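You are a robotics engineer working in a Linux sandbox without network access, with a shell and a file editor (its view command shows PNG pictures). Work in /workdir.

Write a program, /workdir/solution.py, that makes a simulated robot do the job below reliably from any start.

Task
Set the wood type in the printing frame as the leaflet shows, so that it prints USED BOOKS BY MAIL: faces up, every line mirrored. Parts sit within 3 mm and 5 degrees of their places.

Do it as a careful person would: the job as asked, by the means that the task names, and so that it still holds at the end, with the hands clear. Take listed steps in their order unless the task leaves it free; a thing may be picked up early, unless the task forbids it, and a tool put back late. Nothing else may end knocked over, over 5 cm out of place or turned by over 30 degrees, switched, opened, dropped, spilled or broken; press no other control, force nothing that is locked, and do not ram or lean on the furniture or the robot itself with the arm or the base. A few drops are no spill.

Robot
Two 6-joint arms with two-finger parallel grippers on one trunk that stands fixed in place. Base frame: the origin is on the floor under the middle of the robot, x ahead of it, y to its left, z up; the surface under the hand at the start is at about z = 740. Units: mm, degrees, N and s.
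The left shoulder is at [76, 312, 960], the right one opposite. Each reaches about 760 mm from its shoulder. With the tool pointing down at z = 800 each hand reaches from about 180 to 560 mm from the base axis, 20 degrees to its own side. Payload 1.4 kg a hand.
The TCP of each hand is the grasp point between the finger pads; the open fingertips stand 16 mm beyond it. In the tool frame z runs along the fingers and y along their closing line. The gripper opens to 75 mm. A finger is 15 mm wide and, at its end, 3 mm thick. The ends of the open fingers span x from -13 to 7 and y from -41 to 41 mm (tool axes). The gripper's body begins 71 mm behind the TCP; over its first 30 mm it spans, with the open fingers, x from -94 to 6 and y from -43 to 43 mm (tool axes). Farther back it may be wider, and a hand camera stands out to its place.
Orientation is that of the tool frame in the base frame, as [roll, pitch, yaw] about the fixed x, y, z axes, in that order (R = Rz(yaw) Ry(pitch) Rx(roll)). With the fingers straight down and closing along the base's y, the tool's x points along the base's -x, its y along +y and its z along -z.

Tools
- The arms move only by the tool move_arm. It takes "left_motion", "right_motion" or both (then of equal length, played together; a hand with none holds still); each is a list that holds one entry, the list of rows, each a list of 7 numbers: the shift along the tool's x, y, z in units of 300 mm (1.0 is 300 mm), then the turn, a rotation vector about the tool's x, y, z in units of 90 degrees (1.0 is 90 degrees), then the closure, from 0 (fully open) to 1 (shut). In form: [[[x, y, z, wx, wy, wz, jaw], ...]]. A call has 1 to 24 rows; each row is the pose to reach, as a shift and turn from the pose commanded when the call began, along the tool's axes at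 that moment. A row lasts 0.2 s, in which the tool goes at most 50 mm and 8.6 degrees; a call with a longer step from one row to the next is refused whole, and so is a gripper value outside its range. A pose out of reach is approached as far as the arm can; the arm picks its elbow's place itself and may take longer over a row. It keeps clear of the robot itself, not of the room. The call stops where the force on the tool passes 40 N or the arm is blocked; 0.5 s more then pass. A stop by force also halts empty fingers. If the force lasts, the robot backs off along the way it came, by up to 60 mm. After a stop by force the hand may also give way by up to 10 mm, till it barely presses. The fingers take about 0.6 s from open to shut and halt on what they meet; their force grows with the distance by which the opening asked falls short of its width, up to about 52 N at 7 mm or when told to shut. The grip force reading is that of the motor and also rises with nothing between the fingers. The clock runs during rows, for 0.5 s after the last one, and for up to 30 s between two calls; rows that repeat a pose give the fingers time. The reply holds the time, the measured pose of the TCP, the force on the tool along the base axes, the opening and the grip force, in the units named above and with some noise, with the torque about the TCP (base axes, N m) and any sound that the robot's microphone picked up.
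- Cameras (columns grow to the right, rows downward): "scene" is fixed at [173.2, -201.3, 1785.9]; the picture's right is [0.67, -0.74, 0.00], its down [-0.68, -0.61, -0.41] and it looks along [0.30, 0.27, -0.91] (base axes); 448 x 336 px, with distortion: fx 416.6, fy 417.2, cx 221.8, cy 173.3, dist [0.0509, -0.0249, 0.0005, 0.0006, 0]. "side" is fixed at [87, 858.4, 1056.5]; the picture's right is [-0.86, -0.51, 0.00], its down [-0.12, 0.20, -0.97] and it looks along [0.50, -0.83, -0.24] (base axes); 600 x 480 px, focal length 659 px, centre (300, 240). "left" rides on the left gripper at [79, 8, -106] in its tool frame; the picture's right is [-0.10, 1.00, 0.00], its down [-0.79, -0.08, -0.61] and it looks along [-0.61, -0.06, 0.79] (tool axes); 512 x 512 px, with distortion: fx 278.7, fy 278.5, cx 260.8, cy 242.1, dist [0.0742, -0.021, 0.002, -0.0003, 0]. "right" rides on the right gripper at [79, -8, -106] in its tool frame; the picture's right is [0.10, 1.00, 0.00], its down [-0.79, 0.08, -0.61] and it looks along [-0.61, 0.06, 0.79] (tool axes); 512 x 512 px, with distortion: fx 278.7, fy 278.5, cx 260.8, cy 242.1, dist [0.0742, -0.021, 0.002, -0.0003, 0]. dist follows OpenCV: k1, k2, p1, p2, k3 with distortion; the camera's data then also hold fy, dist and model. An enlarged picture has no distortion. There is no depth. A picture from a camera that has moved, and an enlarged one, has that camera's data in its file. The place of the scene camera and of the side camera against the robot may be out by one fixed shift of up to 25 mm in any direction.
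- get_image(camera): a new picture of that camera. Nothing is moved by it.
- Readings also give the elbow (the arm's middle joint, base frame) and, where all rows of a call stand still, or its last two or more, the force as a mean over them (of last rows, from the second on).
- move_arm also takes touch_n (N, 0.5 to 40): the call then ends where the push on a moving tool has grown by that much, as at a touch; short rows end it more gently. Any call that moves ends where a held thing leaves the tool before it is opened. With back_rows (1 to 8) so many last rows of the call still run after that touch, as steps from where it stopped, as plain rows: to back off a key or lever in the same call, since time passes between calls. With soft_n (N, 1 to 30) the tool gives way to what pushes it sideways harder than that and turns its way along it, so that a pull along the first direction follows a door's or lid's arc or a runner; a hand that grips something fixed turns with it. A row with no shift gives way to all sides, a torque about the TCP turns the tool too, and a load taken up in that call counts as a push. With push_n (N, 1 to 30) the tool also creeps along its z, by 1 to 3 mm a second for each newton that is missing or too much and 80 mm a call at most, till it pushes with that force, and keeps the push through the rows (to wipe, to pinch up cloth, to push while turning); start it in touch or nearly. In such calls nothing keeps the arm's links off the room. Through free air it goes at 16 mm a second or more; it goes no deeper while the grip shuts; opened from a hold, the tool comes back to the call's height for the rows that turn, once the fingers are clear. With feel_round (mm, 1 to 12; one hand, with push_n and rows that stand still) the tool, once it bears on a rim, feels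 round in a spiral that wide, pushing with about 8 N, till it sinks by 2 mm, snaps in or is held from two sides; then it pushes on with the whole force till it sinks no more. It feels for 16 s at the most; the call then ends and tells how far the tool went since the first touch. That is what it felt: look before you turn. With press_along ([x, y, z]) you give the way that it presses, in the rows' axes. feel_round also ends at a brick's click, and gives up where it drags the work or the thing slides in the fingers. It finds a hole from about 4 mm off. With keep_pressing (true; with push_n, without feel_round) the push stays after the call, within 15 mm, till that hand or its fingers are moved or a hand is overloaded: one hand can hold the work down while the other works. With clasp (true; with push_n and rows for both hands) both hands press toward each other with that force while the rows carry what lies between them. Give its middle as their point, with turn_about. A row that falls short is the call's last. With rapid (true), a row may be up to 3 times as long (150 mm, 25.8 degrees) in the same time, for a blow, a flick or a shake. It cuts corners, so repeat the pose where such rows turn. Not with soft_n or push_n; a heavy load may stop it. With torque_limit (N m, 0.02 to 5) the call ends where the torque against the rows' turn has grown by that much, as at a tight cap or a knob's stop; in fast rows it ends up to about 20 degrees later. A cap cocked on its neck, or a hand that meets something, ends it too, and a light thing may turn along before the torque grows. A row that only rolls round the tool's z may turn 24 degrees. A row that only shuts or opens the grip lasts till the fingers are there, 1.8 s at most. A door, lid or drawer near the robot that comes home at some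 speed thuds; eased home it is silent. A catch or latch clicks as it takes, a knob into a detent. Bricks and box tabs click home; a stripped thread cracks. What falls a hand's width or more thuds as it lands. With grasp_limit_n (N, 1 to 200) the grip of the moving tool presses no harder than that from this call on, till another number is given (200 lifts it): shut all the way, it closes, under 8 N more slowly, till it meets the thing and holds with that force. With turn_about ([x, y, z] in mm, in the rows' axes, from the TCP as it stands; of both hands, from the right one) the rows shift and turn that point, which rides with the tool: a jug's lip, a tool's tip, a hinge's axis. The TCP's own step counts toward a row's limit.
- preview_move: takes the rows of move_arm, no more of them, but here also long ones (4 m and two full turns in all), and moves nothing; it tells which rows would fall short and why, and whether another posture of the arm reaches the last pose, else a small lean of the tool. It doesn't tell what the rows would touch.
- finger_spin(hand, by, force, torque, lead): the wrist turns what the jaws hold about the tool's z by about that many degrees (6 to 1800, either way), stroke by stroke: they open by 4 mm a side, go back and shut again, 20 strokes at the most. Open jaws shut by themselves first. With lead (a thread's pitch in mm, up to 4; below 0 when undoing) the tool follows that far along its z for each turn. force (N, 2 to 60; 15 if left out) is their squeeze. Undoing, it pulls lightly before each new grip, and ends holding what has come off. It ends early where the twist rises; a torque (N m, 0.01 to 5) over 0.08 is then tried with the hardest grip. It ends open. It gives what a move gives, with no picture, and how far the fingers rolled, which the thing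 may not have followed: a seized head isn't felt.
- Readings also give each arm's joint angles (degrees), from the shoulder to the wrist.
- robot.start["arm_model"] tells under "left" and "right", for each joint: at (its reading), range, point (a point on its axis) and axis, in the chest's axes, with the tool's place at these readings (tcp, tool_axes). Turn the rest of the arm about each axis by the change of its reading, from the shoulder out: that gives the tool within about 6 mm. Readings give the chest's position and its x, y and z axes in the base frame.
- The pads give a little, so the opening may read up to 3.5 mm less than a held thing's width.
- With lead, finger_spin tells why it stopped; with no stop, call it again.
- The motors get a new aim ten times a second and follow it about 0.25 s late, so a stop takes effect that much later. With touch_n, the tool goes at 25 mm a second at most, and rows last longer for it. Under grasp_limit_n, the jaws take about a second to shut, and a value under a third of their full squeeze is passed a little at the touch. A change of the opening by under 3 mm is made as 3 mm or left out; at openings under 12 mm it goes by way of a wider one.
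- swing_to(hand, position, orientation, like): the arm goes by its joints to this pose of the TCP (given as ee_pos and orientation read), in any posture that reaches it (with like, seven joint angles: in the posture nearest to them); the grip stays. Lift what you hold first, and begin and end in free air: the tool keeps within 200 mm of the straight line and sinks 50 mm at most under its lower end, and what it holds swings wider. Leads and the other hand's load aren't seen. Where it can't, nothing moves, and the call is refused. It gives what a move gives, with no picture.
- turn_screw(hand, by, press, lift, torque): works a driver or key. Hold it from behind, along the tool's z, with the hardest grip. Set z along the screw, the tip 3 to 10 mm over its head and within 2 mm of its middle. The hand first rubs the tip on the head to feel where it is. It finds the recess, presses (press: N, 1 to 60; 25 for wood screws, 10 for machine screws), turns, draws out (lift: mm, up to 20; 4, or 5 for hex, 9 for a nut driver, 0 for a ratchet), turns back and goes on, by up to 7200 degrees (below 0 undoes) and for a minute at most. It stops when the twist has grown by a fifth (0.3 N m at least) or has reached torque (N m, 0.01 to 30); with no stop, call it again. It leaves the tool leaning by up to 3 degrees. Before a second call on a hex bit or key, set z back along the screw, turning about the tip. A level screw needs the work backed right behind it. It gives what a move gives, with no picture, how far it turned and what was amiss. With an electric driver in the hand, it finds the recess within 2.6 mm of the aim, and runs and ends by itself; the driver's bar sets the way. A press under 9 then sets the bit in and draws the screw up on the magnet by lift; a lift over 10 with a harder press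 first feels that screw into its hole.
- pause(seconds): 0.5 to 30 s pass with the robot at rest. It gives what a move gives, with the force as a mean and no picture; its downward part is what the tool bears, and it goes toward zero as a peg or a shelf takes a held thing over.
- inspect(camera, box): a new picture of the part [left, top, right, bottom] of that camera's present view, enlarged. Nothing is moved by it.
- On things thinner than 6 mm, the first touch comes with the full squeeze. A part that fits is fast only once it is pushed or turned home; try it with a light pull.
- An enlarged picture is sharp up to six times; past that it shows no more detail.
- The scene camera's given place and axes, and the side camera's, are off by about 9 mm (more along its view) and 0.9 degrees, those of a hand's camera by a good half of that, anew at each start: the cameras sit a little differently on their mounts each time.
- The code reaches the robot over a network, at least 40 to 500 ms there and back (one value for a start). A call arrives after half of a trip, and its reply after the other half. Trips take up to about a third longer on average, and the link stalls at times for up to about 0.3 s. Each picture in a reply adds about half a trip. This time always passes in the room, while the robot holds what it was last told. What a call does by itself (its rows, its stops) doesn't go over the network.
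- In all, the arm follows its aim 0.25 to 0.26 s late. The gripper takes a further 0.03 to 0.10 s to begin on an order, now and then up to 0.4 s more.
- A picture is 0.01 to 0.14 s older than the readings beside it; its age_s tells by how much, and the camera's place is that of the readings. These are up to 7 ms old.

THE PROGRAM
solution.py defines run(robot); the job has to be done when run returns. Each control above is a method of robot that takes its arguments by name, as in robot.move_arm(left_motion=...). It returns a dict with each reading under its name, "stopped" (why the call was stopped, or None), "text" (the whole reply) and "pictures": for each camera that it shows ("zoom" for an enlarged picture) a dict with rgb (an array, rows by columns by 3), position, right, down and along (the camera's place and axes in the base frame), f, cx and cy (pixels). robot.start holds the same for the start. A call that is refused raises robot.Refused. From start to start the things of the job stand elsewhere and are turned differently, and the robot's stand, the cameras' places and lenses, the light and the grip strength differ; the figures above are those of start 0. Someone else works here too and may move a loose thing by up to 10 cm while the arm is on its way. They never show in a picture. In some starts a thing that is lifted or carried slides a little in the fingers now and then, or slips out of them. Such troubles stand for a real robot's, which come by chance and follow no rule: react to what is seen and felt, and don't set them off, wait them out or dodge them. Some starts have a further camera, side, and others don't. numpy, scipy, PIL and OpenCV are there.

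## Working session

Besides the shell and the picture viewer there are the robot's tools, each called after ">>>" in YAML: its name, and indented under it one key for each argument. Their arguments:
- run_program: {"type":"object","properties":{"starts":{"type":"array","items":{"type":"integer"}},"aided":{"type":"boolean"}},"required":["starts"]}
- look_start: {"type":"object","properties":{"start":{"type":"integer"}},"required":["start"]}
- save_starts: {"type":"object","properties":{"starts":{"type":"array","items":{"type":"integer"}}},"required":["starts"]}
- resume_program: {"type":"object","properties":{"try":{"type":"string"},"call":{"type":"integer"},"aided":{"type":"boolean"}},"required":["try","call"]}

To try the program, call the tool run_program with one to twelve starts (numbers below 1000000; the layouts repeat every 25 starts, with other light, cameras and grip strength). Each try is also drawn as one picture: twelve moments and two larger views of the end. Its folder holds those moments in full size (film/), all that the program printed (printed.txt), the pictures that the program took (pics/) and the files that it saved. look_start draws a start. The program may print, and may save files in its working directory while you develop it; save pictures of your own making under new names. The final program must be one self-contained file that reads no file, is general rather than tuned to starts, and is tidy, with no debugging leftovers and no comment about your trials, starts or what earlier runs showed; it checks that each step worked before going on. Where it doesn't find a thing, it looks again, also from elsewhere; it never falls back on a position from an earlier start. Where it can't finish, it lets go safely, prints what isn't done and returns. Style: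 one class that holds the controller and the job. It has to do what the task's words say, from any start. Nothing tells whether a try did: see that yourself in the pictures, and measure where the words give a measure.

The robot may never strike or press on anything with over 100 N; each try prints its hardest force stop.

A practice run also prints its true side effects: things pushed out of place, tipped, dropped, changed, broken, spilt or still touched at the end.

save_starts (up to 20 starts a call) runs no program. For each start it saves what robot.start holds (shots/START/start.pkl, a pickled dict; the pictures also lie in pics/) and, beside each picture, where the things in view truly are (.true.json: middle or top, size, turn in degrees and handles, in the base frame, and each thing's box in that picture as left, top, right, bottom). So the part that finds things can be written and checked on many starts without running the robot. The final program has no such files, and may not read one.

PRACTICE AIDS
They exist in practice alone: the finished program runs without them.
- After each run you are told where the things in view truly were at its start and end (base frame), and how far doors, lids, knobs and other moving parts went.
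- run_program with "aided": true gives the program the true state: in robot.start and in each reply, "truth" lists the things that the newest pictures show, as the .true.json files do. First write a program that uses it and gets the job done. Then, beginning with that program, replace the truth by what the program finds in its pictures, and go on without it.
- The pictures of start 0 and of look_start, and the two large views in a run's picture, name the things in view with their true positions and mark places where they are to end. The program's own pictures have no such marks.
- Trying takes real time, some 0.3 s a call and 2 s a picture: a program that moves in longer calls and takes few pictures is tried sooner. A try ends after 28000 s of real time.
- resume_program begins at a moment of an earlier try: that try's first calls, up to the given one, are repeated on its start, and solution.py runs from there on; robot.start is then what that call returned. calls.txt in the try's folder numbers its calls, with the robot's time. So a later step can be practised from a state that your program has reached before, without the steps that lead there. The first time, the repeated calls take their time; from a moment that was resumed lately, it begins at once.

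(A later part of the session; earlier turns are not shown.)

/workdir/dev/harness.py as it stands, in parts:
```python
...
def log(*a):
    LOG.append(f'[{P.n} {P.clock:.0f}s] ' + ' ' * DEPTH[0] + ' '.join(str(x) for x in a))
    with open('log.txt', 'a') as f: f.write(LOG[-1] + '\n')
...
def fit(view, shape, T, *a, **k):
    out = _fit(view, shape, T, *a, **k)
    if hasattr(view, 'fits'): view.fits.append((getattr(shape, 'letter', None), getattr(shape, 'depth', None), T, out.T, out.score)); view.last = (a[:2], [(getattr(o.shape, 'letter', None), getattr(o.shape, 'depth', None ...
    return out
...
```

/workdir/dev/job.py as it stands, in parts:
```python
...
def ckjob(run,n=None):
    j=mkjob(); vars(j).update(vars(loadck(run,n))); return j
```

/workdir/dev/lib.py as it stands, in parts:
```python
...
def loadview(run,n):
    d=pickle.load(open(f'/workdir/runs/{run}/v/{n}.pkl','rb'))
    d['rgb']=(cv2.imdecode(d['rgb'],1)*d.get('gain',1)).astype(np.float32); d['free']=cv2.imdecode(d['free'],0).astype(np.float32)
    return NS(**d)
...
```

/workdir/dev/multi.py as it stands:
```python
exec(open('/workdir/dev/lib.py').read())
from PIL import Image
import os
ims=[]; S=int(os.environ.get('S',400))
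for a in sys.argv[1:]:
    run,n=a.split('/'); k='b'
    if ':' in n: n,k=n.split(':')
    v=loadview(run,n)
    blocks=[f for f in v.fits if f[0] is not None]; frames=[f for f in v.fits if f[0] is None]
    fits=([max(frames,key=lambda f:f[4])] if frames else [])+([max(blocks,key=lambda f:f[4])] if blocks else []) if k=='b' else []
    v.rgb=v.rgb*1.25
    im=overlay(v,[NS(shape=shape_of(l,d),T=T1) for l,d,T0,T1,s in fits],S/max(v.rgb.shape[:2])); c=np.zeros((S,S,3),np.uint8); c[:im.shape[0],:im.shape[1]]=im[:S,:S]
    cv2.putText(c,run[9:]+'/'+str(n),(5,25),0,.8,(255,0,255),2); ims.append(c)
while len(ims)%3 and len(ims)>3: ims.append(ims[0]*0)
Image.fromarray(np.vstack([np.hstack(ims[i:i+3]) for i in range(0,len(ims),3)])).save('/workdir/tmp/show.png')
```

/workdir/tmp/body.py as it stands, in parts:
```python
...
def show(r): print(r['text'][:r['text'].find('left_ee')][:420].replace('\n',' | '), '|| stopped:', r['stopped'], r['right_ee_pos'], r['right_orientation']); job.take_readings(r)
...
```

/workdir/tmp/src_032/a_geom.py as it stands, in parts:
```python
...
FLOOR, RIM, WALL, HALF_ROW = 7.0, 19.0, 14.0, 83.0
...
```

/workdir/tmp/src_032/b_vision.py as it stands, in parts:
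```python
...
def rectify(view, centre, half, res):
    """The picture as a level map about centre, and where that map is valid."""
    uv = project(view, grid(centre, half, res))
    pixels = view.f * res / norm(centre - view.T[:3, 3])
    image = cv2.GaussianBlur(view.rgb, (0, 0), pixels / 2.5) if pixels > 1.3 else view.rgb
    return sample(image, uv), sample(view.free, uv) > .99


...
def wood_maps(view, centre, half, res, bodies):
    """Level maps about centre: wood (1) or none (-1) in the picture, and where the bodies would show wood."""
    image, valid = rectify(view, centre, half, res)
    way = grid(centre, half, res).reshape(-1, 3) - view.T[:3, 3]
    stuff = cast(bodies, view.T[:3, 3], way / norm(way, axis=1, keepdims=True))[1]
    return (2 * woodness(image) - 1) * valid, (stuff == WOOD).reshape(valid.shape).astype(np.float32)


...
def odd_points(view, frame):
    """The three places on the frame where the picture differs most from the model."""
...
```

>>> run_program:
  starts: [100,101,102,103,104,105,106,107,108,109]

```text
start 100: the program ran to its end; ended at 2248 s after 1233 calls; force stops 0; side effects: none; picture: runs/032_start100/film.png
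truly, at the start (base frame, mm): printing frame middle [530.0, 22.0, 749.0], turned 3.0 degrees; star block middle [635.0, 320.0, 756.0], turned -89.0 degrees; letter u block middle [555.0, 320.0, 756.0], turned -91.0 degrees; letter s block middle [475.0, 248.0, 756.0], turned -90.0 degrees; letter e block middle [555.0, 392.0, 756.0], turned -88.0 degrees; letter d block middle [475.0, -260.0, 756.0], turned -89.0 degrees; star block middle [635.0, -188.0, 756.0], turned -89.0 degrees; large letter b block middle [475.0, 392.0, 756.0], turned -87.0 degrees; large letter o block middle [555.0, -188.0, 756.0], turned -94.0 degrees; large letter o block middle [555.0, 248.0, 756.0], turned -95.0 degrees; large letter k block middle [475.0, -332.0, 756.0], turned -86.0 degrees; large letter s block middle [635.0, 392.0, 756.0], turned -89.0 degrees; letter b block middle [475.0, 320.0, 756.0], turned -87.0 degrees; letter y block middle [475.0, -188.0, 756.0], turned -92.0 degrees; blank block middle [528.0, -275.0, 754.0], turned 12.0 degrees; letter m block middle [635.0, 248.0, 756.0], turned -93.0 degrees
truly, at the end (base frame, mm): printing frame middle [527.0, 16.0, 749.0], turned 6.0 degrees; star block middle [454.0, 67.0, 758.0], turned -174.0 degrees; letter u block middle [556.0, 77.0, 758.0], turned 6.0 degrees; letter s block middle [530.0, 75.0, 758.0], turned 6.0 degrees; letter e block middle [508.0, 73.0, 758.0], turned 6.0 degrees; letter d block middle [484.0, 70.0, 758.0], turned 6.0 degrees; star block middle [586.0, 80.0, 758.0], turned -174.0 degrees; large letter b block middle [593.0, 23.0, 758.0], turned 6.0 degrees; large letter o block middle [559.0, 19.0, 758.0], turned -175.0 degrees; large letter o block middle [523.0, 15.0, 758.0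], turned -174.0 degrees; large letter k block middle [490.0, 12.0, 758.0], turned 6.0 degrees; large letter s block middle [459.0, 9.0, 758.0], turned 6.0 degrees; letter b block middle [601.0, -36.0, 758.0], turned 6.0 degrees; letter y block middle [576.0, -38.0, 758.0], turned 6.0 degrees; blank block middle [555.0, -40.0, 756.0], turned 6.0 degrees; letter m block middle [531.0, -43.0, 758.0], turned 6.0 degrees
Taking stock again: dropped star.
Taking stock again: dropped star.
Taking stock again: dropped L.
Taking stock again: the L block is no longer where it lay.
Taking stock again: the L block is no longer where it lay.
Taking stock again: the L block cannot be gripped.
Taking stock again: the L block is no longer where it lay.
Taking stock again: the L block is no longer where it lay.
Taking stock again: the L block cannot be gripped.
Taking stock again: the L block is no longer where it lay.
The type is set, and the frame stands 8 mm from where it stood.
set 18 real 1968 s; calls 1233 ; mishaps 23

start 101: the program ran to its end; ended at 1812 s after 826 calls; force stops 0; side effects: none; picture: runs/032_start101/film.png
truly, at the start (base frame, mm): printing frame middle [520.0, 99.0, 749.0], turned 114.0 degrees; star block middle [635.0, 370.0, 756.0], turned -89.0 degrees; letter u block middle [536.0, 348.0, 756.0], turned 88.0 degrees; letter s block middle [475.0, 298.0, 756.0], turned -90.0 degrees; letter e block middle [555.0, 442.0, 756.0], turned -88.0 degrees; letter d block middle [475.0, -210.0, 756.0], turned -89.0 degrees; star block middle [635.0, -138.0, 756.0], turned -89.0 degrees; large letter b block middle [475.0, 442.0, 756.0], turned -87.0 degrees; large letter o block middle [555.0, -138.0, 756.0], turned -94.0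 degrees; large letter o block middle [555.0, 298.0, 756.0], turned -95.0 degrees; large letter k block middle [475.0, -282.0, 756.0], turned -86.0 degrees; large letter s block middle [635.0, 442.0, 756.0], turned -89.0 degrees; letter b block middle [475.0, 370.0, 756.0], turned -87.0 degrees; letter y block middle [475.0, -138.0, 756.0], turned -92.0 degrees; blank block middle [555.0, -210.0, 754.0], turned -89.0 degrees; letter m block middle [635.0, 298.0, 756.0], turned -93.0 degrees
truly, at the end (base frame, mm): printing frame middle [511.0, 98.0, 749.0], turned 114.0 degrees; star block middle [483.0, 15.0, 758.0], turned -66.0 degrees; letter u block middle [442.0, 108.0, 758.0], turned 114.0 degrees; letter s block middle [453.0, 84.0, 758.0], turned 114.0 degrees; letter e block middle [462.0, 63.0, 758.0], turned 114.0 degrees; letter d block middle [471.0, 42.0, 758.0], turned 114.0 degrees; star block middle [430.0, 135.0, 758.0], turned -66.0 degrees; large letter b block middle [484.0, 158.0, 758.0], turned 114.0 degrees; large letter o block middle [498.0, 127.0, 758.0], turned -66.0 degrees; large letter o block middle [513.0, 95.0, 758.0], turned -66.0 degrees; large letter k block middle [526.0, 64.0, 758.0], turned 114.0 degrees; large letter s block middle [538.0, 36.0, 758.0], turned 114.0 degrees; letter b block middle [536.0, 186.0, 758.0], turned 114.0 degrees; letter y block middle [546.0, 162.0, 758.0], turned 114.0 degrees; blank block middle [555.0, 143.0, 756.0], turned -66.0 degrees; letter m block middle [565.0, 121.0, 758.0], turned 114.0 degrees
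Taking stock again: dropped I.
The type is set, and the frame stands 9 mm from where it stood.
set 18 real 1512 s; calls 826 ; mishaps 2

start 102: the program ran to its end; ended at 2765 s after 1236 calls; force stops 0; side effects: none; picture: runs/032_start102/film.png
truly, at the start (base frame, mm): printing frame middle [501.0, -35.0, 749.0], turned 131.0 degrees; star block middle [635.0, 270.0, 756.0], turned -89.0 degrees; letter u block middle [555.0, 270.0, 756.0], turned -91.0 degrees; letter s block middle [475.0, 198.0, 756.0], turned -90.0 degrees; letter e block middle [555.0, 342.0, 756.0], turned -88.0 degrees; letter d block middle [475.0, -310.0, 756.0], turned -89.0 degrees; star block middle [635.0, -238.0, 756.0], turned -89.0 degrees; large letter b block middle [475.0, 342.0, 756.0], turned -87.0 degrees; large letter o block middle [555.0, -238.0, 756.0], turned -94.0 degrees; large letter o block middle [555.0, 198.0, 756.0], turned -95.0 degrees; large letter k block middle [475.0, -382.0, 756.0], turned -86.0 degrees; large letter s block middle [635.0, 342.0, 756.0], turned -89.0 degrees; letter b block middle [475.0, 270.0, 756.0], turned -87.0 degrees; letter y block middle [475.0, -238.0, 756.0], turned -92.0 degrees; blank block middle [531.0, -327.0, 754.0], turned -54.0 degrees; letter m block middle [635.0, 198.0, 756.0], turned -93.0 degrees
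truly, at the end (base frame, mm): printing frame middle [488.0, -36.0, 749.0], turned 131.0 degrees; star block middle [400.0, -25.0, 758.0], turned -49.0 degrees; letter u block middle [420.0, -48.0, 758.0], turned 131.0 degrees; letter s block middle [437.0, -67.0, 758.0], turned 131.0 degrees; letter e block middle [452.0, -84.0, 758.0], turned 131.0 degrees; letter d block middle [468.0, -102.0, 758.0], turned 131.0 degrees; star block middle [487.0, -124.0, 758.0], turned -48.0 degrees; large letter b block middle [444.0, 14.0, 758.0], turned 131.0 degrees; large letter o block middle [491.0, -38.0, 758.0], turned -49.0 degrees; large letter o block middle [466.0, -11.0, 758.0], turned -48.0 degrees; large letter k block middle [513.0, -64.0, 758.0], turned 131.0 degrees; large letter s block middle [533.0, -87.0, 758.0], turned 131.0 degrees; letter b block middle [485.0, 55.0, 758.0], turned 131.0 degrees; letter y block middle [502.0, 36.0, 758.0], turned 131.0 degrees; blank block middle [516.0, 21.0, 756.0], turned -49.0 degrees; letter m block middle [532.0, 3.0, 758.0], turned 131.0 degrees
Taking stock again: dropped star.
Taking stock again: dropped D.
Taking stock again: dropped S.
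Taking stock again: the S block is no longer where it lay.
Taking stock again: dropped B.
The type is set, and the frame stands 11 mm from where it stood.
set 18 real 2031 s; calls 1236 ; mishaps 11

start 103: the program ran to its end; ended at 2863 s after 1518 calls; force stops 0; side effects: none; picture: runs/032_start103/film.png
truly, at the start (base frame, mm): printing frame middle [518.0, 66.0, 749.0], turned 64.0 degrees; star block middle [631.0, 371.0, 756.0], turned -88.0 degrees; letter u block middle [535.0, 397.0, 756.0], turned -9.0 degrees; letter s block middle [472.0, 297.0, 756.0], turned -90.0 degrees; letter e block middle [550.0, 442.0, 756.0], turned -87.0 degrees; letter d block middle [475.0, -210.0, 756.0], turned -89.0 degrees; star block middle [635.0, -138.0, 756.0], turned -89.0 degrees; large letter b block middle [470.0, 441.0, 756.0], turned -86.0 degrees; large letter o block middle [555.0, -138.0, 756.0], turned -94.0 degrees; large letter o block middle [552.0, 298.0, 756.0], turned -94.0 degrees; large letter k block middle [475.0, -282.0, 756.0], turned -86.0 degrees; large letter s block middle [630.0, 443.0, 756.0], turned -88.0 degrees; letter b block middle [471.0, 369.0, 756.0], turned -87.0 degrees; letter y block middle [475.0, -138.0, 756.0], turned -92.0 degrees; blank block middle [526.0, -217.0, 754.0], turned 136.0 degrees; letter m block middle [632.0, 299.0, 756.0], turned -92.0 degrees
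truly, at the end (base frame, mm): printing frame middle [515.0, 65.0, 749.0], turned 59.0 degrees; star block middle [430.0, 39.0, 758.0], turned -122.0 degrees; letter u block middle [483.0, 126.0, 758.0], turned 59.0 degrees; letter s block middle [470.0, 104.0, 758.0], turned 59.0 degrees; letter e block middle [458.0, 84.0, 758.0], turned 59.0 degrees; letter d block middle [445.0, 64.0, 758.0], turned 59.0 degrees; star block middle [499.0, 151.0, 758.0], turned -121.0 degrees; large letter b block middle [550.0, 122.0, 758.0], turned 59.0 degrees; large letter o block middle [532.0, 93.0, 758.0], turned -121.0 degrees; large letter o block middle [513.0, 62.0, 758.0], turned -121.0 degrees; large letter k block middle [496.0, 33.0, 758.0], turned 59.0 degrees; large letter s block middle [479.0, 7.0, 758.0], turned 59.0 degrees; letter b block middle [601.0, 93.0, 758.0], turned 59.0 degrees; letter y block middle [588.0, 71.0, 758.0], turned 59.0 degrees; blank block middle [577.0, 54.0, 756.0], turned 59.0 degrees; letter m block middle [564.0, 33.0, 758.0], turned 59.0 degrees
Taking stock again: dropped D.
Taking stock again: dropped D.
Taking stock again: the right arm stopped: stopped in row 5 (right hand): the held thing left the tool; the commanded pose is now the measured one.
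Taking stock again: the right arm stopped: stopped in row 8 (right hand): the held thing left the tool; the commanded pose is now the measured one.
Taking stock again: dropped large O.
Taking stock again: dropped large O.
Taking stock again: something is under the large O block.
Taking stock again: dropped large O.
Taking stock again: dropped large O.
Taking stock again: dropped L.
Taking stock again: the left arm stopped: stopped in row 5 (left hand): the held thing left the tool; the commanded pose is now the measured one.
Taking stock again: the left arm stopped: stopped in row 3 (left hand): the arm was blocked; the commanded pose is now the measured one.
The type is set, and the frame stands 2 mm from where it stood.
set 18 real 2154 s; calls 1518 ; mishaps 28

start 104: the program ran to its end; ended at 2523 s after 1162 calls; force stops 0; side effects: none; picture: runs/032_start104/film.png
truly, at the start (base frame, mm): printing frame middle [544.0, -45.0, 749.0], turned 174.0 degrees; star block middle [635.0, 270.0, 756.0], turned -89.0 degrees; letter u block middle [555.0, 270.0, 756.0], turned -91.0 degrees; letter s block middle [475.0, 198.0, 756.0], turned -90.0 degrees; letter e block middle [555.0, 342.0, 756.0], turned -88.0 degrees; letter d block middle [475.0, -310.0, 756.0], turned -89.0 degrees; star block middle [635.0, -238.0, 756.0], turned -89.0 degrees; large letter b block middle [475.0, 342.0, 756.0], turned -87.0 degrees; large letter o block middle [555.0, -238.0, 756.0], turned -94.0 degrees; large letter o block middle [555.0, 198.0, 756.0], turned -95.0 degrees; large letter k block middle [475.0, -382.0, 756.0], turned -86.0 degrees; large letter s block middle [635.0, 342.0, 756.0], turned -89.0 degrees; letter b block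 middle [475.0, 270.0, 756.0], turned -87.0 degrees; letter y block middle [475.0, -238.0, 756.0], turned -92.0 degrees; blank block middle [526.0, -300.0, 754.0], turned 40.0 degrees; letter m block middle [635.0, 198.0, 756.0], turned -93.0 degrees
truly, at the end (base frame, mm): printing frame middle [537.0, -41.0, 749.0], turned 176.0 degrees; star block middle [466.0, -94.0, 758.0], turned -4.0 degrees; letter u block middle [496.0, -97.0, 758.0], turned 176.0 degrees; letter s block middle [522.0, -99.0, 758.0], turned 176.0 degrees; letter e block middle [544.0, -101.0, 758.0], turned 176.0 degrees; letter d block middle [568.0, -102.0, 758.0], turned 176.0 degrees; star block middle [597.0, -105.0, 758.0], turned -4.0 degrees; large letter b block middle [470.0, -37.0, 758.0], turned 176.0 degrees; large letter o block middle [539.0, -42.0, 758.0], turned -5.0 degrees; large letter o block middle [504.0, -39.0, 758.0], turned -4.0 degrees; large letter k block middle [574.0, -44.0, 758.0], turned 175.0 degrees; large letter s block middle [605.0, -47.0, 758.0], turned 175.0 degrees; letter b block middle [471.0, 22.0, 758.0], turned 176.0 degrees; letter y block middle [497.0, 20.0, 758.0], turned 176.0 degrees; blank block middle [517.0, 19.0, 756.0], turned -4.0 degrees; letter m block middle [542.0, 17.0, 758.0], turned 176.0 degrees
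Taking stock again: the frame is no longer where it stood.
Taking stock again: the right arm stopped: stopped in row 17 (right hand): the held thing left the tool; the commanded pose is now the measured one.
Taking stock again: dropped L.
The type is set, and the frame stands 6 mm from where it stood.
set 18 real 1983 s; calls 1162 ; mishaps 10

start 105: the program ran to its end; ended at 1753 s after 896 calls; force stops 0; side effects: none; picture: runs/032_start105/film.png
truly, at the start (base frame, mm): printing frame middle [525.0, 8.0, 749.0], turned -152.0 degrees; star block middle [635.0, 270.0, 756.0], turned -89.0 degrees; letter u block middle [530.0, 288.0, 756.0], turned 93.0 degrees; letter s block middle [475.0, 198.0, 756.0], turned -90.0 degrees; letter e block middle [555.0, 342.0, 756.0], turned -88.0 degrees; letter d block middle [468.0, -302.0, 756.0], turned -91.0 degrees; star block middle [632.0, -238.0, 756.0], turned -91.0 degrees; large letter b block middle [475.0, 342.0, 756.0], turned -87.0 degrees; large letter o block middle [552.0, -234.0, 756.0], turned -97.0 degrees; large letter o block middle [555.0, 198.0, 756.0], turned -95.0 degrees; large letter k block middle [465.0, -374.0, 756.0], turned -89.0 degrees; large letter s block middle [635.0, 342.0, 756.0], turned -89.0 degrees; letter b block middle [475.0, 270.0, 756.0], turned -87.0 degrees; letter y block middle [472.0, -231.0, 756.0], turned -94.0 degrees; blank block middle [548.0, -306.0, 754.0], turned -92.0 degrees; letter m block middle [635.0, 198.0, 756.0], turned -93.0 degrees
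truly, at the end (base frame, mm): printing frame middle [515.0, 9.0, 749.0], turned -154.0 degrees; star block middle [481.0, -72.0, 758.0], turned -154.0 degrees; letter u block middle [508.0, -59.0, 758.0], turned -154.0 degrees; letter s block middle [531.0, -48.0, 758.0], turned -154.0 degrees; letter e block middle [551.0, -38.0, 758.0], turned -154.0 degrees; letter d block middle [573.0, -27.0, 758.0], turned -154.0 degrees; star block middle [599.0, -14.0, 758.0], turned -154.0 degrees; large letter b block middle [455.0, -20.0, 758.0], turned -154.0 degrees; large letter o block middle [485.0, -5.0, 758.0], turned -154.0 degrees; large letter o block middle [517.0, 10.0, 758.0], turned -154.0 degrees; large letter k block middle [548.0, 26.0, 758.0], turned -154.0 degrees; large letter s block middle [576.0, 40.0, 758.0], turned -154.0 degrees; letter b block middle [426.0, 31.0, 758.0], turned -154.0 degrees; letter y block middle [449.0, 42.0, 758.0], turned -154.0 degrees; blank block middle [467.0, 51.0, 756.0], turned -154.0 degrees; letter m block middle [489.0, 62.0, 758.0], turned -154.0 degrees
Taking stock again: dropped U.
The type is set, and the frame stands 12 mm from where it stood.
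set 18 real 1418 s; calls 896 ; mishaps 2

start 106: the program ran to its end; ended at 2432 s after 1105 calls; force stops 0; side effects: none; picture: runs/032_start106/film.png
truly, at the start (base frame, mm): printing frame middle [515.0, 26.0, 749.0], turned -59.0 degrees; star block middle [635.0, 320.0, 756.0], turned -89.0 degrees; letter u block middle [555.0, 320.0, 756.0], turned -91.0 degrees; letter s block middle [475.0, 248.0, 756.0], turned -90.0 degrees; letter e block middle [555.0, 392.0, 756.0], turned -88.0 degrees; letter d block middle [475.0, -260.0, 756.0], turned -89.0 degrees; star block middle [635.0, -188.0, 756.0], turned -89.0 degrees; large letter b block middle [475.0, 392.0, 756.0], turned -87.0 degrees; large letter o block middle [555.0, -188.0, 756.0], turned -94.0 degrees; large letter o block middle [555.0, 248.0, 756.0], turned -95.0 degrees; large letter k block middle [475.0, -332.0, 756.0], turned -86.0 degrees; large letter s block middle [635.0, 392.0, 756.0], turned -89.0 degrees; letter b block middle [475.0, 320.0, 756.0], turned -87.0 degrees; letter y block middle [475.0, -188.0, 756.0], turned -92.0 degrees; blank block middle [533.0, -268.0, 754.0], turned 103.0 degrees; letter m block middle [635.0, 248.0, 756.0], turned -93.0 degrees
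truly, at the end (base frame, mm): printing frame middle [502.0, 30.0, 749.0], turned -60.0 degrees; star block middle [519.0, 117.0, 758.0], turned -60.0 degrees; letter u block middle [570.0, 28.0, 758.0], turned -60.0 degrees; letter s block middle [557.0, 51.0, 758.0], turned -60.0 degrees; letter e block middle [546.0, 71.0, 758.0], turned -60.0 degrees; letter d block middle [534.0, 91.0, 758.0], turned -60.0 degrees; star block middle [585.0, 2.0, 758.0], turned -60.0 degrees; large letter b block middle [534.0, -27.0, 758.0], turned -60.0 degrees; large letter o block middle [517.0, 2.0, 758.0], turned -60.0 degrees; large letter o block middle [500.0, 33.0, 758.0], turned -60.0 degrees; large letter k block middle [483.0, 62.0, 758.0], turned -60.0 degrees; large letter s block middle [467.0, 89.0, 758.0], turned -60.0 degrees; letter b block middle [485.0, -60.0, 758.0], turned -60.0 degrees; letter y block middle [473.0, -38.0, 758.0], turned -60.0 degrees; blank block middle [462.0, -20.0, 756.0], turned 120.0 degrees; letter m block middle [450.0, 1.0, 758.0], turned -60.0 degrees
Taking stock again: the right arm stopped: stopped in row 16 (right hand): the held thing left the tool; the commanded pose is now the measured one.
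Taking stock again: dropped large O.
Taking stock again: the left arm stopped: stopped in row 7 (left hand): the held thing left the tool; the commanded pose is now the measured one.
Taking stock again: dropped large O.
The type is set, and the frame stands 15 mm from where it stood.
set 18 real 1891 s; calls 1105 ; mishaps 10

start 107: the program ran to its end; ended at 1632 s after 844 calls; force stops 0; side effects: none; picture: runs/032_start107/film.png
truly, at the start (base frame, mm): printing frame middle [521.0, 1.0, 749.0], turned -75.0 degrees; star block middle [635.0, 270.0, 756.0], turned -89.0 degrees; letter u block middle [543.0, 293.0, 756.0], turned -109.0 degrees; letter s block middle [475.0, 198.0, 756.0], turned -90.0 degrees; letter e block middle [555.0, 342.0, 756.0], turned -88.0 degrees; letter d block middle [468.0, -301.0, 756.0], turned -91.0 degrees; star block middle [631.0, -235.0, 756.0], turned -91.0 degrees; large letter b block middle [475.0, 342.0, 756.0], turned -87.0 degrees; large letter o block middle [551.0, -232.0, 756.0], turned -97.0 degrees; large letter o block middle [555.0, 198.0, 756.0], turned -95.0 degrees; large letter k block middle [466.0, -373.0, 756.0], turned -88.0 degrees; large letter s block middle [635.0, 342.0, 756.0], turned -89.0 degrees; letter b block middle [475.0, 270.0, 756.0], turned -87.0 degrees; letter y block middle [471.0, -229.0, 756.0], turned -94.0 degrees; blank block middle [554.0, -329.0, 754.0], turned 26.0 degrees; letter m block middle [635.0, 198.0, 756.0], turned -93.0 degrees
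truly, at the end (base frame, mm): printing frame middle [509.0, 5.0, 749.0], turned -74.0 degrees; star block middle [547.0, 85.0, 758.0], turned -74.0 degrees; letter u block middle [575.0, -13.0, 758.0], turned -74.0 degrees; letter s block middle [568.0, 12.0, 758.0], turned -74.0 degrees; letter e block middle [562.0, 34.0, 758.0], turned -74.0 degrees; letter d block middle [555.0, 57.0, 758.0], turned -74.0 degrees; star block middle [583.0, -42.0, 758.0], turned -74.0 degrees; large letter b block middle [527.0, -58.0, 758.0], turned -74.0 degrees; large letter o block middle [508.0, 8.0, 758.0], turned -74.0 degrees; large letter o block middle [518.0, -26.0, 758.0], turned -74.0 degrees; large letter k block middle [499.0, 41.0, 758.0], turned -74.0 degrees; large letter s block middle [491.0, 71.0, 758.0], turned -74.0 degrees; letter b block middle [472.0, -79.0, 758.0], turned -74.0 degrees; letter y block middle [465.0, -54.0, 758.0], turned -74.0 degrees; blank block middle [459.0, -34.0, 756.0], turned 106.0 degrees; letter m block middle [453.0, -11.0, 758.0], turned -74.0 degrees
Taking stock again: dropped D.
Taking stock again: the S block is no longer where it lay.
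The type is set, and the frame stands 10 mm from where it stood.
set 18 real 1407 s; calls 844 ; mishaps 5

start 108: the program ran to its end; ended at 6515 s after 2697 calls; force stops 0; side effects: none; picture: runs/032_start108/film.png
truly, at the start (base frame, mm): printing frame middle [501.0, -14.0, 749.0], turned 71.0 degrees; star block middle [635.0, 270.0, 756.0], turned -89.0 degrees; letter u block middle [527.0, 252.0, 756.0], turned 84.0 degrees; letter s block middle [475.0, 198.0, 756.0], turned -90.0 degrees; letter e block middle [555.0, 342.0, 756.0], turned -88.0 degrees; letter d block middle [475.0, -310.0, 756.0], turned -89.0 degrees; star block middle [635.0, -238.0, 756.0], turned -89.0 degrees; large letter b block middle [475.0, 342.0, 756.0], turned -87.0 degrees; large letter o block middle [555.0, -238.0, 756.0], turned -94.0 degrees; large letter o block middle [555.0, 198.0, 756.0], turned -95.0 degrees; large letter k block middle [475.0, -382.0, 756.0], turned -86.0 degrees; large letter s block middle [635.0, 342.0, 756.0], turned -89.0 degrees; letter b block middle [475.0, 270.0, 756.0], turned -87.0 degrees; letter y block middle [475.0, -238.0, 756.0], turned -92.0 degrees; blank block middle [574.0, -325.0, 754.0], turned 149.0 degrees; letter m block middle [635.0, 198.0, 756.0], turned -93.0 degrees
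truly, at the end (base frame, mm): printing frame middle [383.0, -7.0, 749.0], turned 72.0 degrees; star block middle [307.0, -52.0, 758.0], turned -108.0 degrees; letter u block middle [339.0, 45.0, 758.0], turned 72.0 degrees; letter s block middle [331.0, 20.0, 758.0], turned 72.0 degrees; letter e block middle [323.0, -2.0, 758.0], turned 72.0 degrees; letter d block middle [316.0, -24.0, 758.0], turned 72.0 degrees; star block middle [348.0, 73.0, 758.0], turned -108.0 degrees; large letter b block middle [403.0, 56.0, 758.0], turned 72.0 degrees; large letter o block middle [393.0, 23.0, 758.0], turned -108.0 degrees; large letter o block middle [382.0, -10.0, 758.0], turned -108.0 degrees; large letter k block middle [372.0, -43.0, 758.0], turned 72.0 degrees; large letter s block middle [362.0, -72.0, 758.0], turned 72.0 degrees; letter b block middle [475.0, 270.0, 756.0], turned -87.0 degrees; letter y block middle [471.0, -240.0, 756.0], turned -91.0 degrees; blank block middle [574.0, -325.0, 754.0], turned 149.0 degrees; letter m block middle [635.0, 198.0, 756.0], turned -93.0 degrees
Taking stock again: dropped large O.
Taking stock again: the I block is no longer where it lay.
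Taking stock again: dropped I.
Taking stock again: the I block is not to be seen.
Taking stock again: the I block is not to be seen.
Taking stock again: the I block is not to be seen.
Taking stock again: the I block is not to be seen.
Taking stock again: the I block is not to be seen.
Taking stock again: the I block is not to be seen.
Taking stock again: the I block is not to be seen.
Taking stock again: the I block is not to be seen.
Taking stock again: the I block is not to be seen.
time is up
set 12 real 4209 s; calls 2697 ; mishaps 16

start 109: the program ran to its end; ended at 2996 s after 1470 calls; force stops 0; side effects: none; picture: runs/032_start109/film.png
truly, at the start (base frame, mm): printing frame middle [566.0, 0.0, 749.0], turned -12.0 degrees; star block middle [635.0, 320.0, 756.0], turned -89.0 degrees; letter u block middle [555.0, 320.0, 756.0], turned -91.0 degrees; letter s block middle [475.0, 248.0, 756.0], turned -90.0 degrees; letter e block middle [555.0, 392.0, 756.0], turned -88.0 degrees; letter d block middle [475.0, -260.0, 756.0], turned -89.0 degrees; star block middle [635.0, -188.0, 756.0], turned -89.0 degrees; large letter b block middle [475.0, 392.0, 756.0], turned -87.0 degrees; large letter o block middle [555.0, -188.0, 756.0], turned -94.0 degrees; large letter o block middle [555.0, 248.0, 756.0], turned -95.0 degrees; large letter k block middle [475.0, -332.0, 756.0], turned -86.0 degrees; large letter s block middle [635.0, 392.0, 756.0], turned -89.0 degrees; letter b block middle [475.0, 320.0, 756.0], turned -87.0 degrees; letter y block middle [475.0, -188.0, 756.0], turned -92.0 degrees; blank block middle [574.0, -255.0, 754.0], turned 9.0 degrees; letter m block middle [635.0, 248.0, 756.0], turned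 -93.0 degrees
truly, at the end (base frame, mm): printing frame middle [561.0, -6.0, 749.0], turned -13.0 degrees; star block middle [509.0, 66.0, 758.0], turned -13.0 degrees; letter u block middle [609.0, 43.0, 758.0], turned -13.0 degrees; letter s block middle [583.0, 49.0, 758.0], turned -13.0 degrees; letter e block middle [562.0, 54.0, 758.0], turned -13.0 degrees; letter d block middle [538.0, 60.0, 758.0], turned -13.0 degrees; star block middle [638.0, 36.0, 758.0], turned -13.0 degrees; large letter b block middle [626.0, -21.0, 758.0], turned -13.0 degrees; large letter o block middle [593.0, -13.0, 758.0], turned 167.0 degrees; large letter o block middle [559.0, -5.0, 758.0], turned -13.0 degrees; large letter k block middle [525.0, 2.0, 758.0], turned -13.0 degrees; large letter s block middle [495.0, 10.0, 758.0], turned -13.0 degrees; letter b block middle [614.0, -79.0, 758.0], turned -13.0 degrees; letter y block middle [590.0, -72.0, 758.0], turned -13.0 degrees; blank block middle [570.0, -68.0, 756.0], turned -13.0 degrees; letter m block middle [546.0, -62.0, 758.0], turned -13.0 degrees
Taking stock again: the large O block sits too deep between the fingers.
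Taking stock again: dropped large O.
Taking stock again: something is under the large O block.
Taking stock again: something is under the large O block.
Taking stock again: dropped large O.
Taking stock again: dropped large O.
Taking stock again: dropped large O.
Taking stock again: dropped large B.
Taking stock again: dropped L.
Taking stock again: dropped M.
Taking stock again: the blank block cannot be brought over its slot.
Taking stock again: the blank block cannot be brought over its slot.
Taking stock again: the blank block is out of reach.
The type is set, and the frame stands 8 mm from where it stood.
set 18 real 2452 s; calls 1470 ; mishaps 32
```

```bash
cd /workdir && grep -n 'DROP\|!! ' runs/032_start108/log.txt | cut -c1-220 | head; n=$(grep -n 'DROP I' runs/032_start108/log.txt | cut -d: -f1); sed -n "$n,$((n+140))p" runs/032_start108/log.txt | grep -v 'drive\|still\|look scene.* 60 f\|seat slot' | cut -c1-200 | head -70
```

```text
737:[390 748s]   DROP large O <[ 493.1 -219.1  792.2] y42.3 t8.7> in frame [-173.4 -170.4   77. ]
740:[392 751s]   !! insert RuntimeError('dropped large O')
741:[392 751s]  !! advance RuntimeError('dropped large O')
1102:[556 1051s]    !! sight RuntimeError('the I block is no longer where it lay')
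1103:[556 1051s]   !! pick RuntimeError('the I block is no longer where it lay')
1104:[556 1051s]  !! advance RuntimeError('the I block is no longer where it lay')
1206:[596 1124s]   DROP I <[344.    8.9 790.3] y152.6 t8.6> in frame [ 5.1 41.1 75.2]
1209:[598 1126s]   !! insert RuntimeError('dropped I')
1210:[598 1126s]  !! advance RuntimeError('dropped I')
1567:[818 1688s]  !! advance RuntimeError('the I block is not to be seen')
[596 1124s]   DROP I <[344.    8.9 790.3] y152.6 t8.6> in frame [ 5.1 41.1 75.2]
[597 1125s]   grip right (np.float64(44.0),) 44.4 0.1
[598 1126s]   grip right (0,) 0.0 35.0
[598 1126s]   !! insert RuntimeError('dropped I')
[598 1126s]  !! advance RuntimeError('dropped I')
[598 1126s] CK take_stock
[598 1126s] take_stock
[598 1126s]  free_hands
[599 1127s]   grip right (24,) 24.0 0.1
[600 1128s]  find_frame
[603 1137s]   look scene [430.    0.  739.9] 300 f 598
[603 1137s]   spot_frame view [430.    0.  739.9] 240 range(0, 360, 6)
[603 1137s]    -> {T=<[385.   -6.3 739. ] y72.3 t1.3> score=0.90}
[604 1137s]   look scene [385.   -6.3 739. ] 150 f 1181
[604 1137s]   spot_frame view [385.   -6.3 739. ] 15 [72.25]
[604 1137s]    -> {T=<[384.1  -5.9 742.6] y72.3 t1.2> score=0.93}
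[604 1137s]  CK survey
[604 1137s]  survey
[605 1137s]   look scene [430.    0.  739.9] 420 f 429
[610 1137s]   scan scene [430.    0.  739.9] 600 0.78 False
[611 1137s]    look scene [430.    0.  739.9] 600 f 333
[612 1137s]    look scene [290.5  12.8 759.9] 95 f 1740
[613 1137s]    look scene [ 485.5 -534.8  759.9] 95 f 1744
[614 1137s]    look scene [430.    0.  739.9] 600 f 333
[614 1137s]    -> [[302.5  63.4 739.9],[ 448.4 -502.9  739.9],[ 448.4 -568.1  739.9],[ 522.6 -502.9  739.9],..]
[615 1137s]   look scene [384.9  -6.1 739.9] 160 f 1111
[615 1137s]   CK examine
[615 1137s]   examine [302.5  63.4 739.9]
[616 1148s]    grip left (75,) 75.0 0.1
[619 1156s]    look left [302.5  63.4 765.9] 75 f 736
[622 1163s]    look left [302.5  63.4 765.9] 75 f 730
[624 1168s]    look left [302.5  63.4 765.9] 75 f 736
[626 1174s]    look left [302.5  63.4 765.9] 75 f 730
[626 1174s]    leaning [619, 622, 624, 626] [302.5  63.4 765.9] [I] -> None 10 s
[626 1174s]   CK examine
[626 1174s]   examine [ 448.4 -502.9  739.9]
[626 1174s]   CK examine
[626 1174s]   examine [ 448.4 -568.1  739.9]
[626 1174s]   CK examine
[626 1174s]   examine [ 522.6 -502.9  739.9]
[626 1174s]   CK examine
[626 1174s]   examine [ 522.6 -568.1  739.9]
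[626 1174s]   CK examine
[626 1174s]   examine [336.1 -48.1 768.9]
[627 1186s]    grip right (75,) 75.0 0.1
[632 1202s]    look right [336.1 -48.1 765.9] 75 f 732
[634 1208s]    look right [336.1 -48.1 765.9] 75 f 739
[636 1213s]    look right [336.1 -48.1 765.9] 75 f 732
[638 1219s]    look right [336.1 -48.1 765.9] 75 f 732
[638 1219s]    leaning [632, 634, 636, 638] [336.1 -48.1 765.9] [I] -> None 9 s
[638 1219s]   CK examine
[638 1219s]   examine [394.6 -78.1 768.9]
[639 1229s]    grip right (75,) 75.0 0.0
[643 1241s]    look right [394.6 -78.1 765.9] 75 f 735
[645 1247s]    look right [394.6 -78.1 765.9] 75 f 728
[647 1251s]    look right [394.6 -78.1 765.9] 75 f 735
[649 1257s]    look right [394.6 -78.1 765.9] 75 f 731
[649 1257s]    leaning [643, 645, 647, 649] [394.6 -78.1 765.9] [I] -> None 8 s
[649 1257s]   CK examine
[649 1257s]   examine [286.6 133.4 768.9]
[650 1267s]    grip left (75,) 75.0 0.1
[655 1282s]    look left [286.6 133.4 765.9] 75 f 737
[658 1289s]    look left [286.6 133.4 765.9] 75 f 730
[660 1293s]    look left [286.6 133.4 765.9] 75 f 734
[662 1299s]    look left [286.6 133.4 765.9] 75 f 726
[662 1299s]    leaning [655, 658, 660, 662] [286.6 133.4 765.9] [I] -> None 9 s
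[664 1316s]   scan left [330.   60.  739.9] 190 0.72 False
[665 1316s]    look left [330.   60.  739.9] 190 f 335
[666 1316s]    look left [330.   60.  739.9] 190 f 335
[666 1316s]    -> []
```

View /workdir/runs/032_start108/film.png

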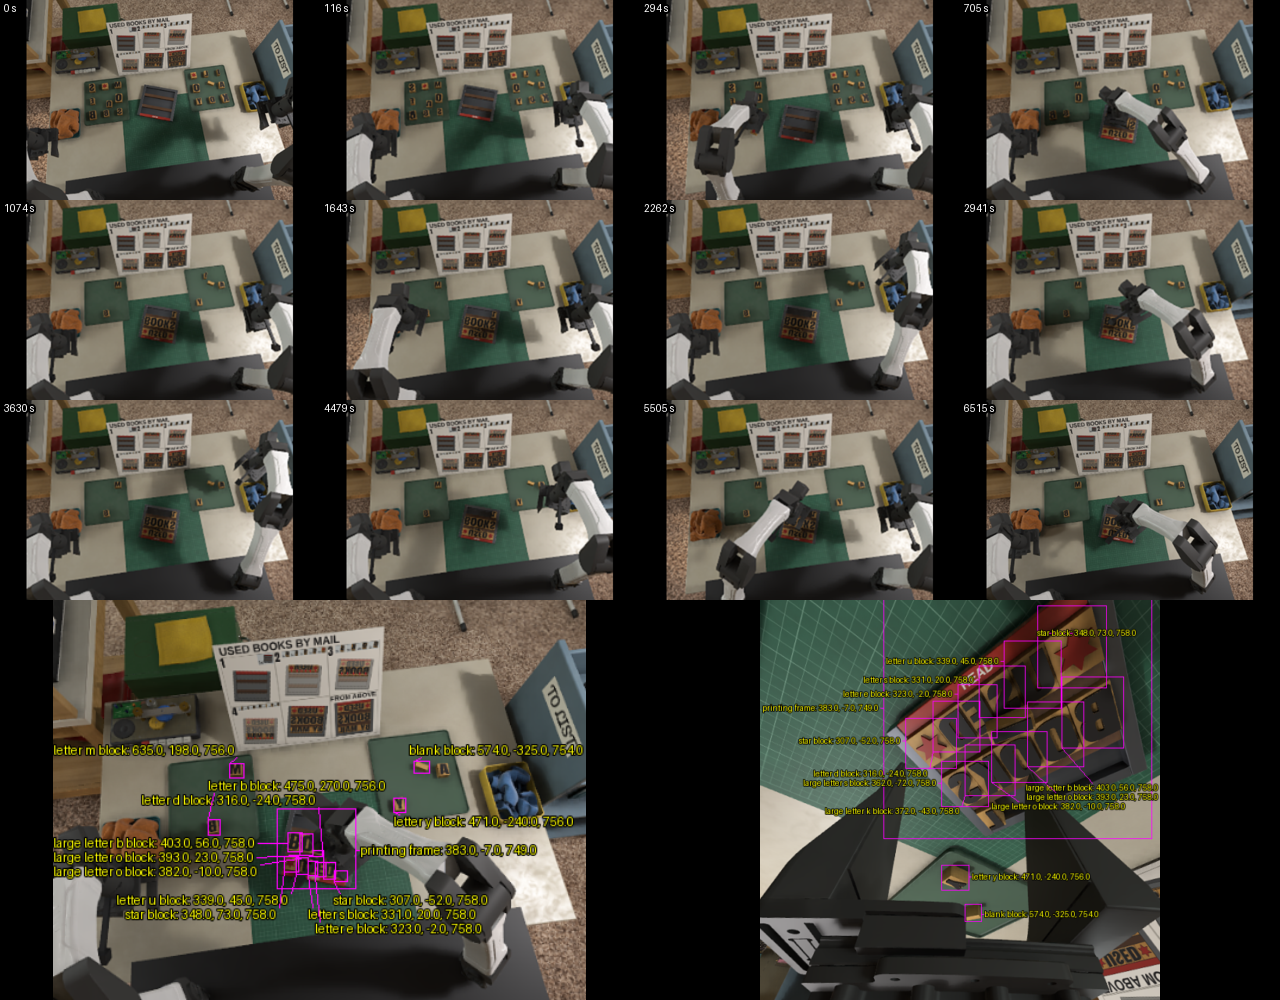

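```bash
cd /workdir && S=600 python3 dev/multi.py 032_start108/615:0 032_start108/619:0 032_start108/624:0 032_start108/632:0
```

```text
(no output)
```

View /workdir/tmp/show.png

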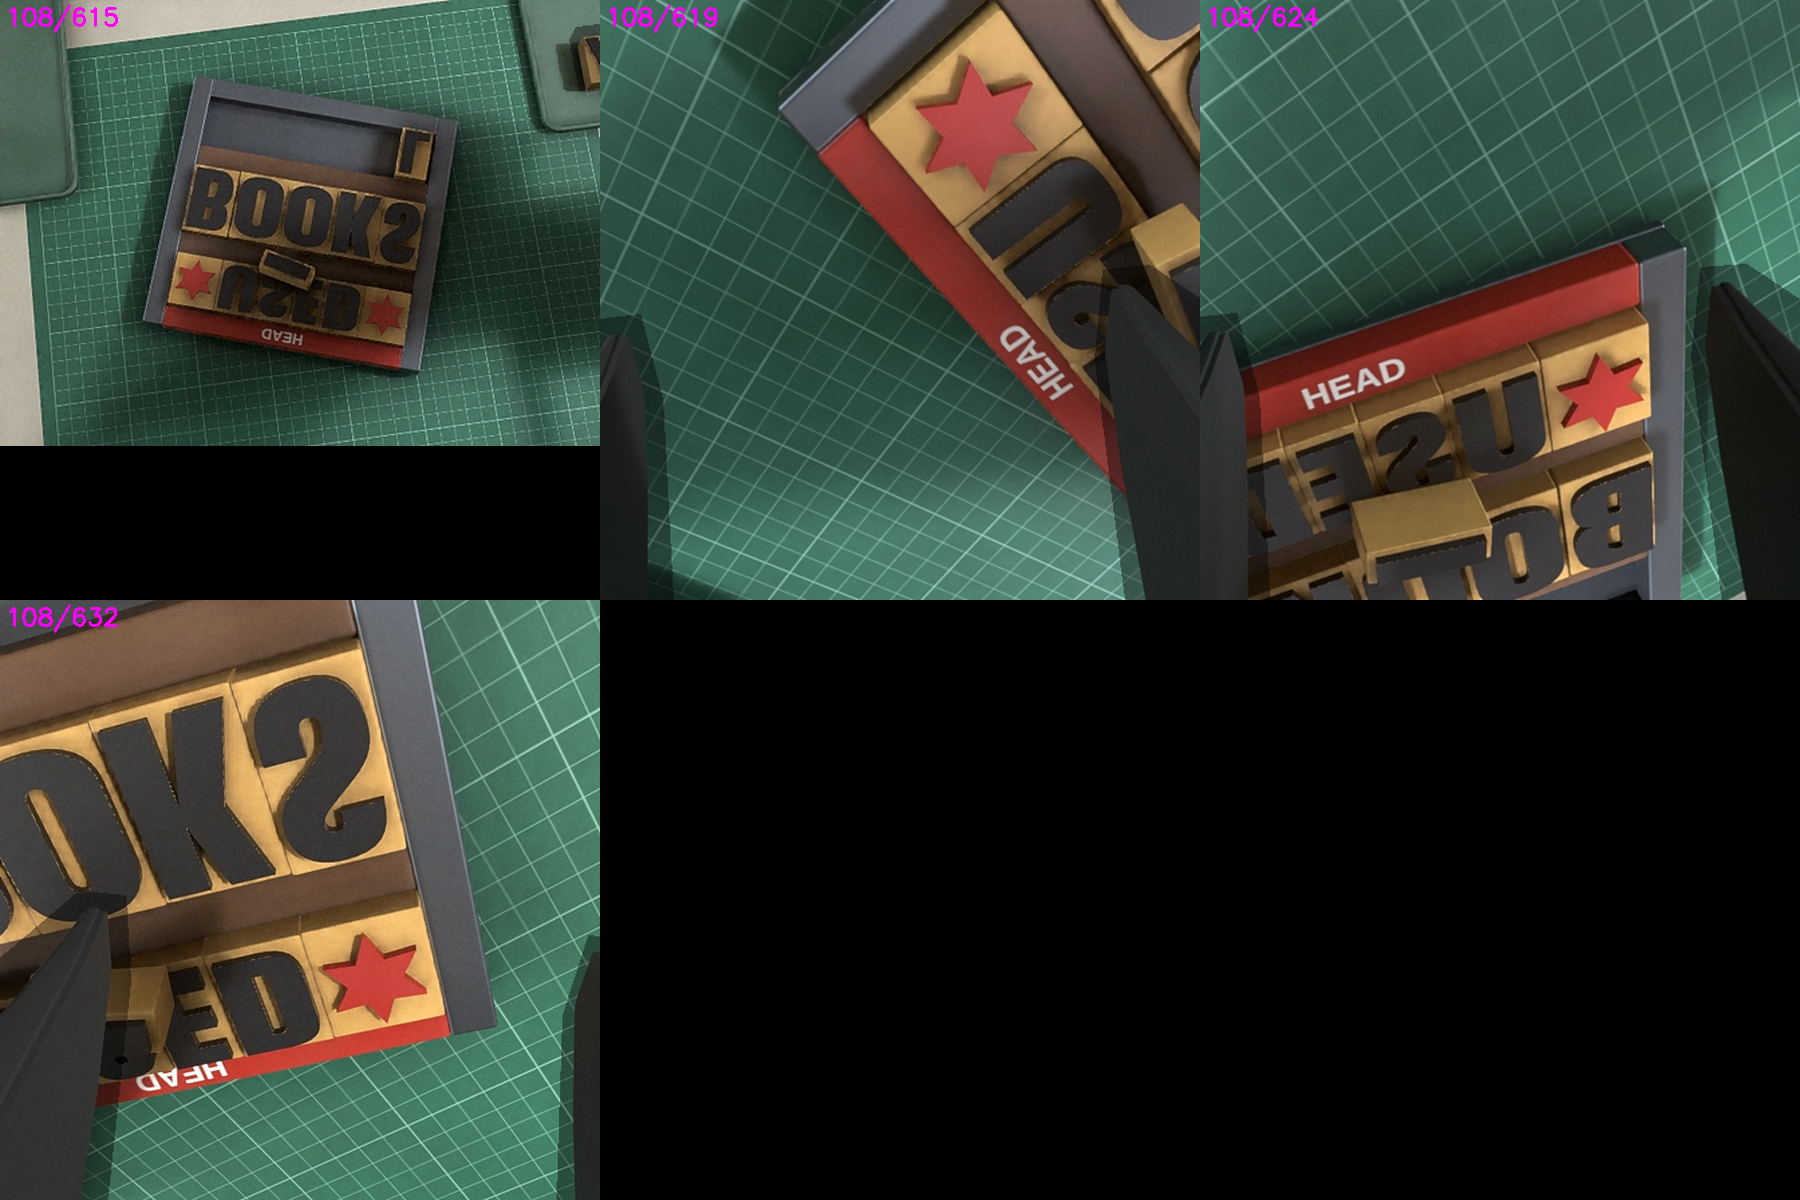

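```bash
cd /workdir && cat dev/job.py; grep -n 'look \(left\|right\).* 190 f' runs/032_start108/log.txt | head -8 | cut -c1-120; cat > tmp/t1.py <<'EOF'
exec(open('/workdir/dev/job.py').read())
import matplotlib
EOF
python3 -c "import matplotlib" 2>&1 | tail -1
```

```text
exec(open('/workdir/dev/lib.py').read())
exec(open('/workdir/src/c_job.py').read()+open('/workdir/src/d_blocks.py').read())
def mkjob(s=0):
    return Typesetter(NS(start=pickle.load(open(f'/workdir/shots/{s}/start.pkl','rb'))))
def ckjob(run,n=None):
    j=mkjob(); vars(j).update(vars(loadck(run,n))); return j
1304:[665 1316s]    look left [330.   60.  739.9] 190 f 335
1305:[666 1316s]    look left [330.   60.  739.9] 190 f 335
1309:[668 1322s]    look left [560.   80.  739.9] 190 f 336
1310:[669 1322s]    look left [560.   80.  739.9] 190 f 336
1314:[671 1327s]    look left [590.  290.  739.9] 190 f 336
1315:[672 1327s]    look left [590.  290.  739.9] 190 f 336
1319:[674 1331s]    look left [560.  450.  739.9] 190 f 339
1320:[675 1331s]    look left [560.  450.  739.9] 190 f 339
ModuleNotFoundError: No module named 'matplotlib'
```

```bash
cd /workdir && grep -n 'def loadview' -A8 dev/lib.py; ls runs/032_start108/ck_6*; cat > tmp/t1.py <<'EOF'
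exec(open('/workdir/dev/job.py').read())
np.set_printoptions(precision=1,suppress=True)
R='032_start108'
j=ckjob(R,615)
tiles=[]
import re
ns=[615]+[int(m) for m in re.findall(r'\[(\d+) \d+s\] +look (?:left|right) \[330\. +-?60\.',open(f'/workdir/runs/{R}/log.txt').read())][:4:2]
for n in ns:
    v=loadview(R,n)
    fr=fit(v,j.frame.shape,j.frame.T,[4,4,3,1,1,1],5)
    level=fr.T[:3,3]+[0,0,RIM+8]
    seen,exp=wood_maps(v,level,140,1.5,[fr])
    odd=cv2.erode(np.clip(seen*(1-2*exp),0,1).astype(np.float32),np.ones((2,2)))
    g=cv2.GaussianBlur(odd,(0,0),8)
    print(n,round(fr.score,2),[p[:2] for p in odd_points(v,fr)],g.max())
    im=rectify(v,level,140,1.5)[0]
    t=np.hstack([im[...,::-1],*[np.repeat(a[...,None],3,2) for a in ((seen+1)*127,exp*255,odd*255,g/g.max()*255)]])
    tiles.append(t)
cv2.imwrite('/workdir/tmp/show.png',cv2.resize(np.vstack(tiles).clip(0,255).astype(np.uint8),None,fx=1.7,fy=1.7))
EOF
python3 tmp/t1.py
```

```text
17:def loadview(run,n):
18-    d=pickle.load(open(f'/workdir/runs/{run}/v/{n}.pkl','rb'))
19-    d['rgb']=(cv2.imdecode(d['rgb'],1)*d.get('gain',1)).astype(np.float32); d['free']=cv2.imdecode(d['free'],0).astype(np.float32)
20-    return NS(**d)
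21-def loadck(run,n=None):
22-    if n is None: n=max(int(f.split('_')[-1][:-4]) for f in glob.glob(f'/workdir/runs/{run}/ck_*.pkl'))
23-    import gzip; fn=f'/workdir/runs/{run}/ck_{n}.pkl'
24-    return NS(**pickle.load((gzip.open if open(fn,'rb').read(1)==b'\x1f' else open)(fn,'rb')))
25-FR=frame_shape()
runs/032_start108/ck_604.pkl
runs/032_start108/ck_615.pkl
runs/032_start108/ck_626.pkl
runs/032_start108/ck_638.pkl
runs/032_start108/ck_649.pkl
615 0.94 [array([336.1, -48.1]), array([393.1, -78.1]), array([505.6, 133.4])] 0.3162238
665 0.91 [array([332.2, -53.6]), array([357.7,  21.4]), array([485.2, 132.4])] 0.0077682873
681 1.0 [array([354.7,  10.2]), array([420.7,   2.7]), array([407.2, -37.8])] 0.024315609
```

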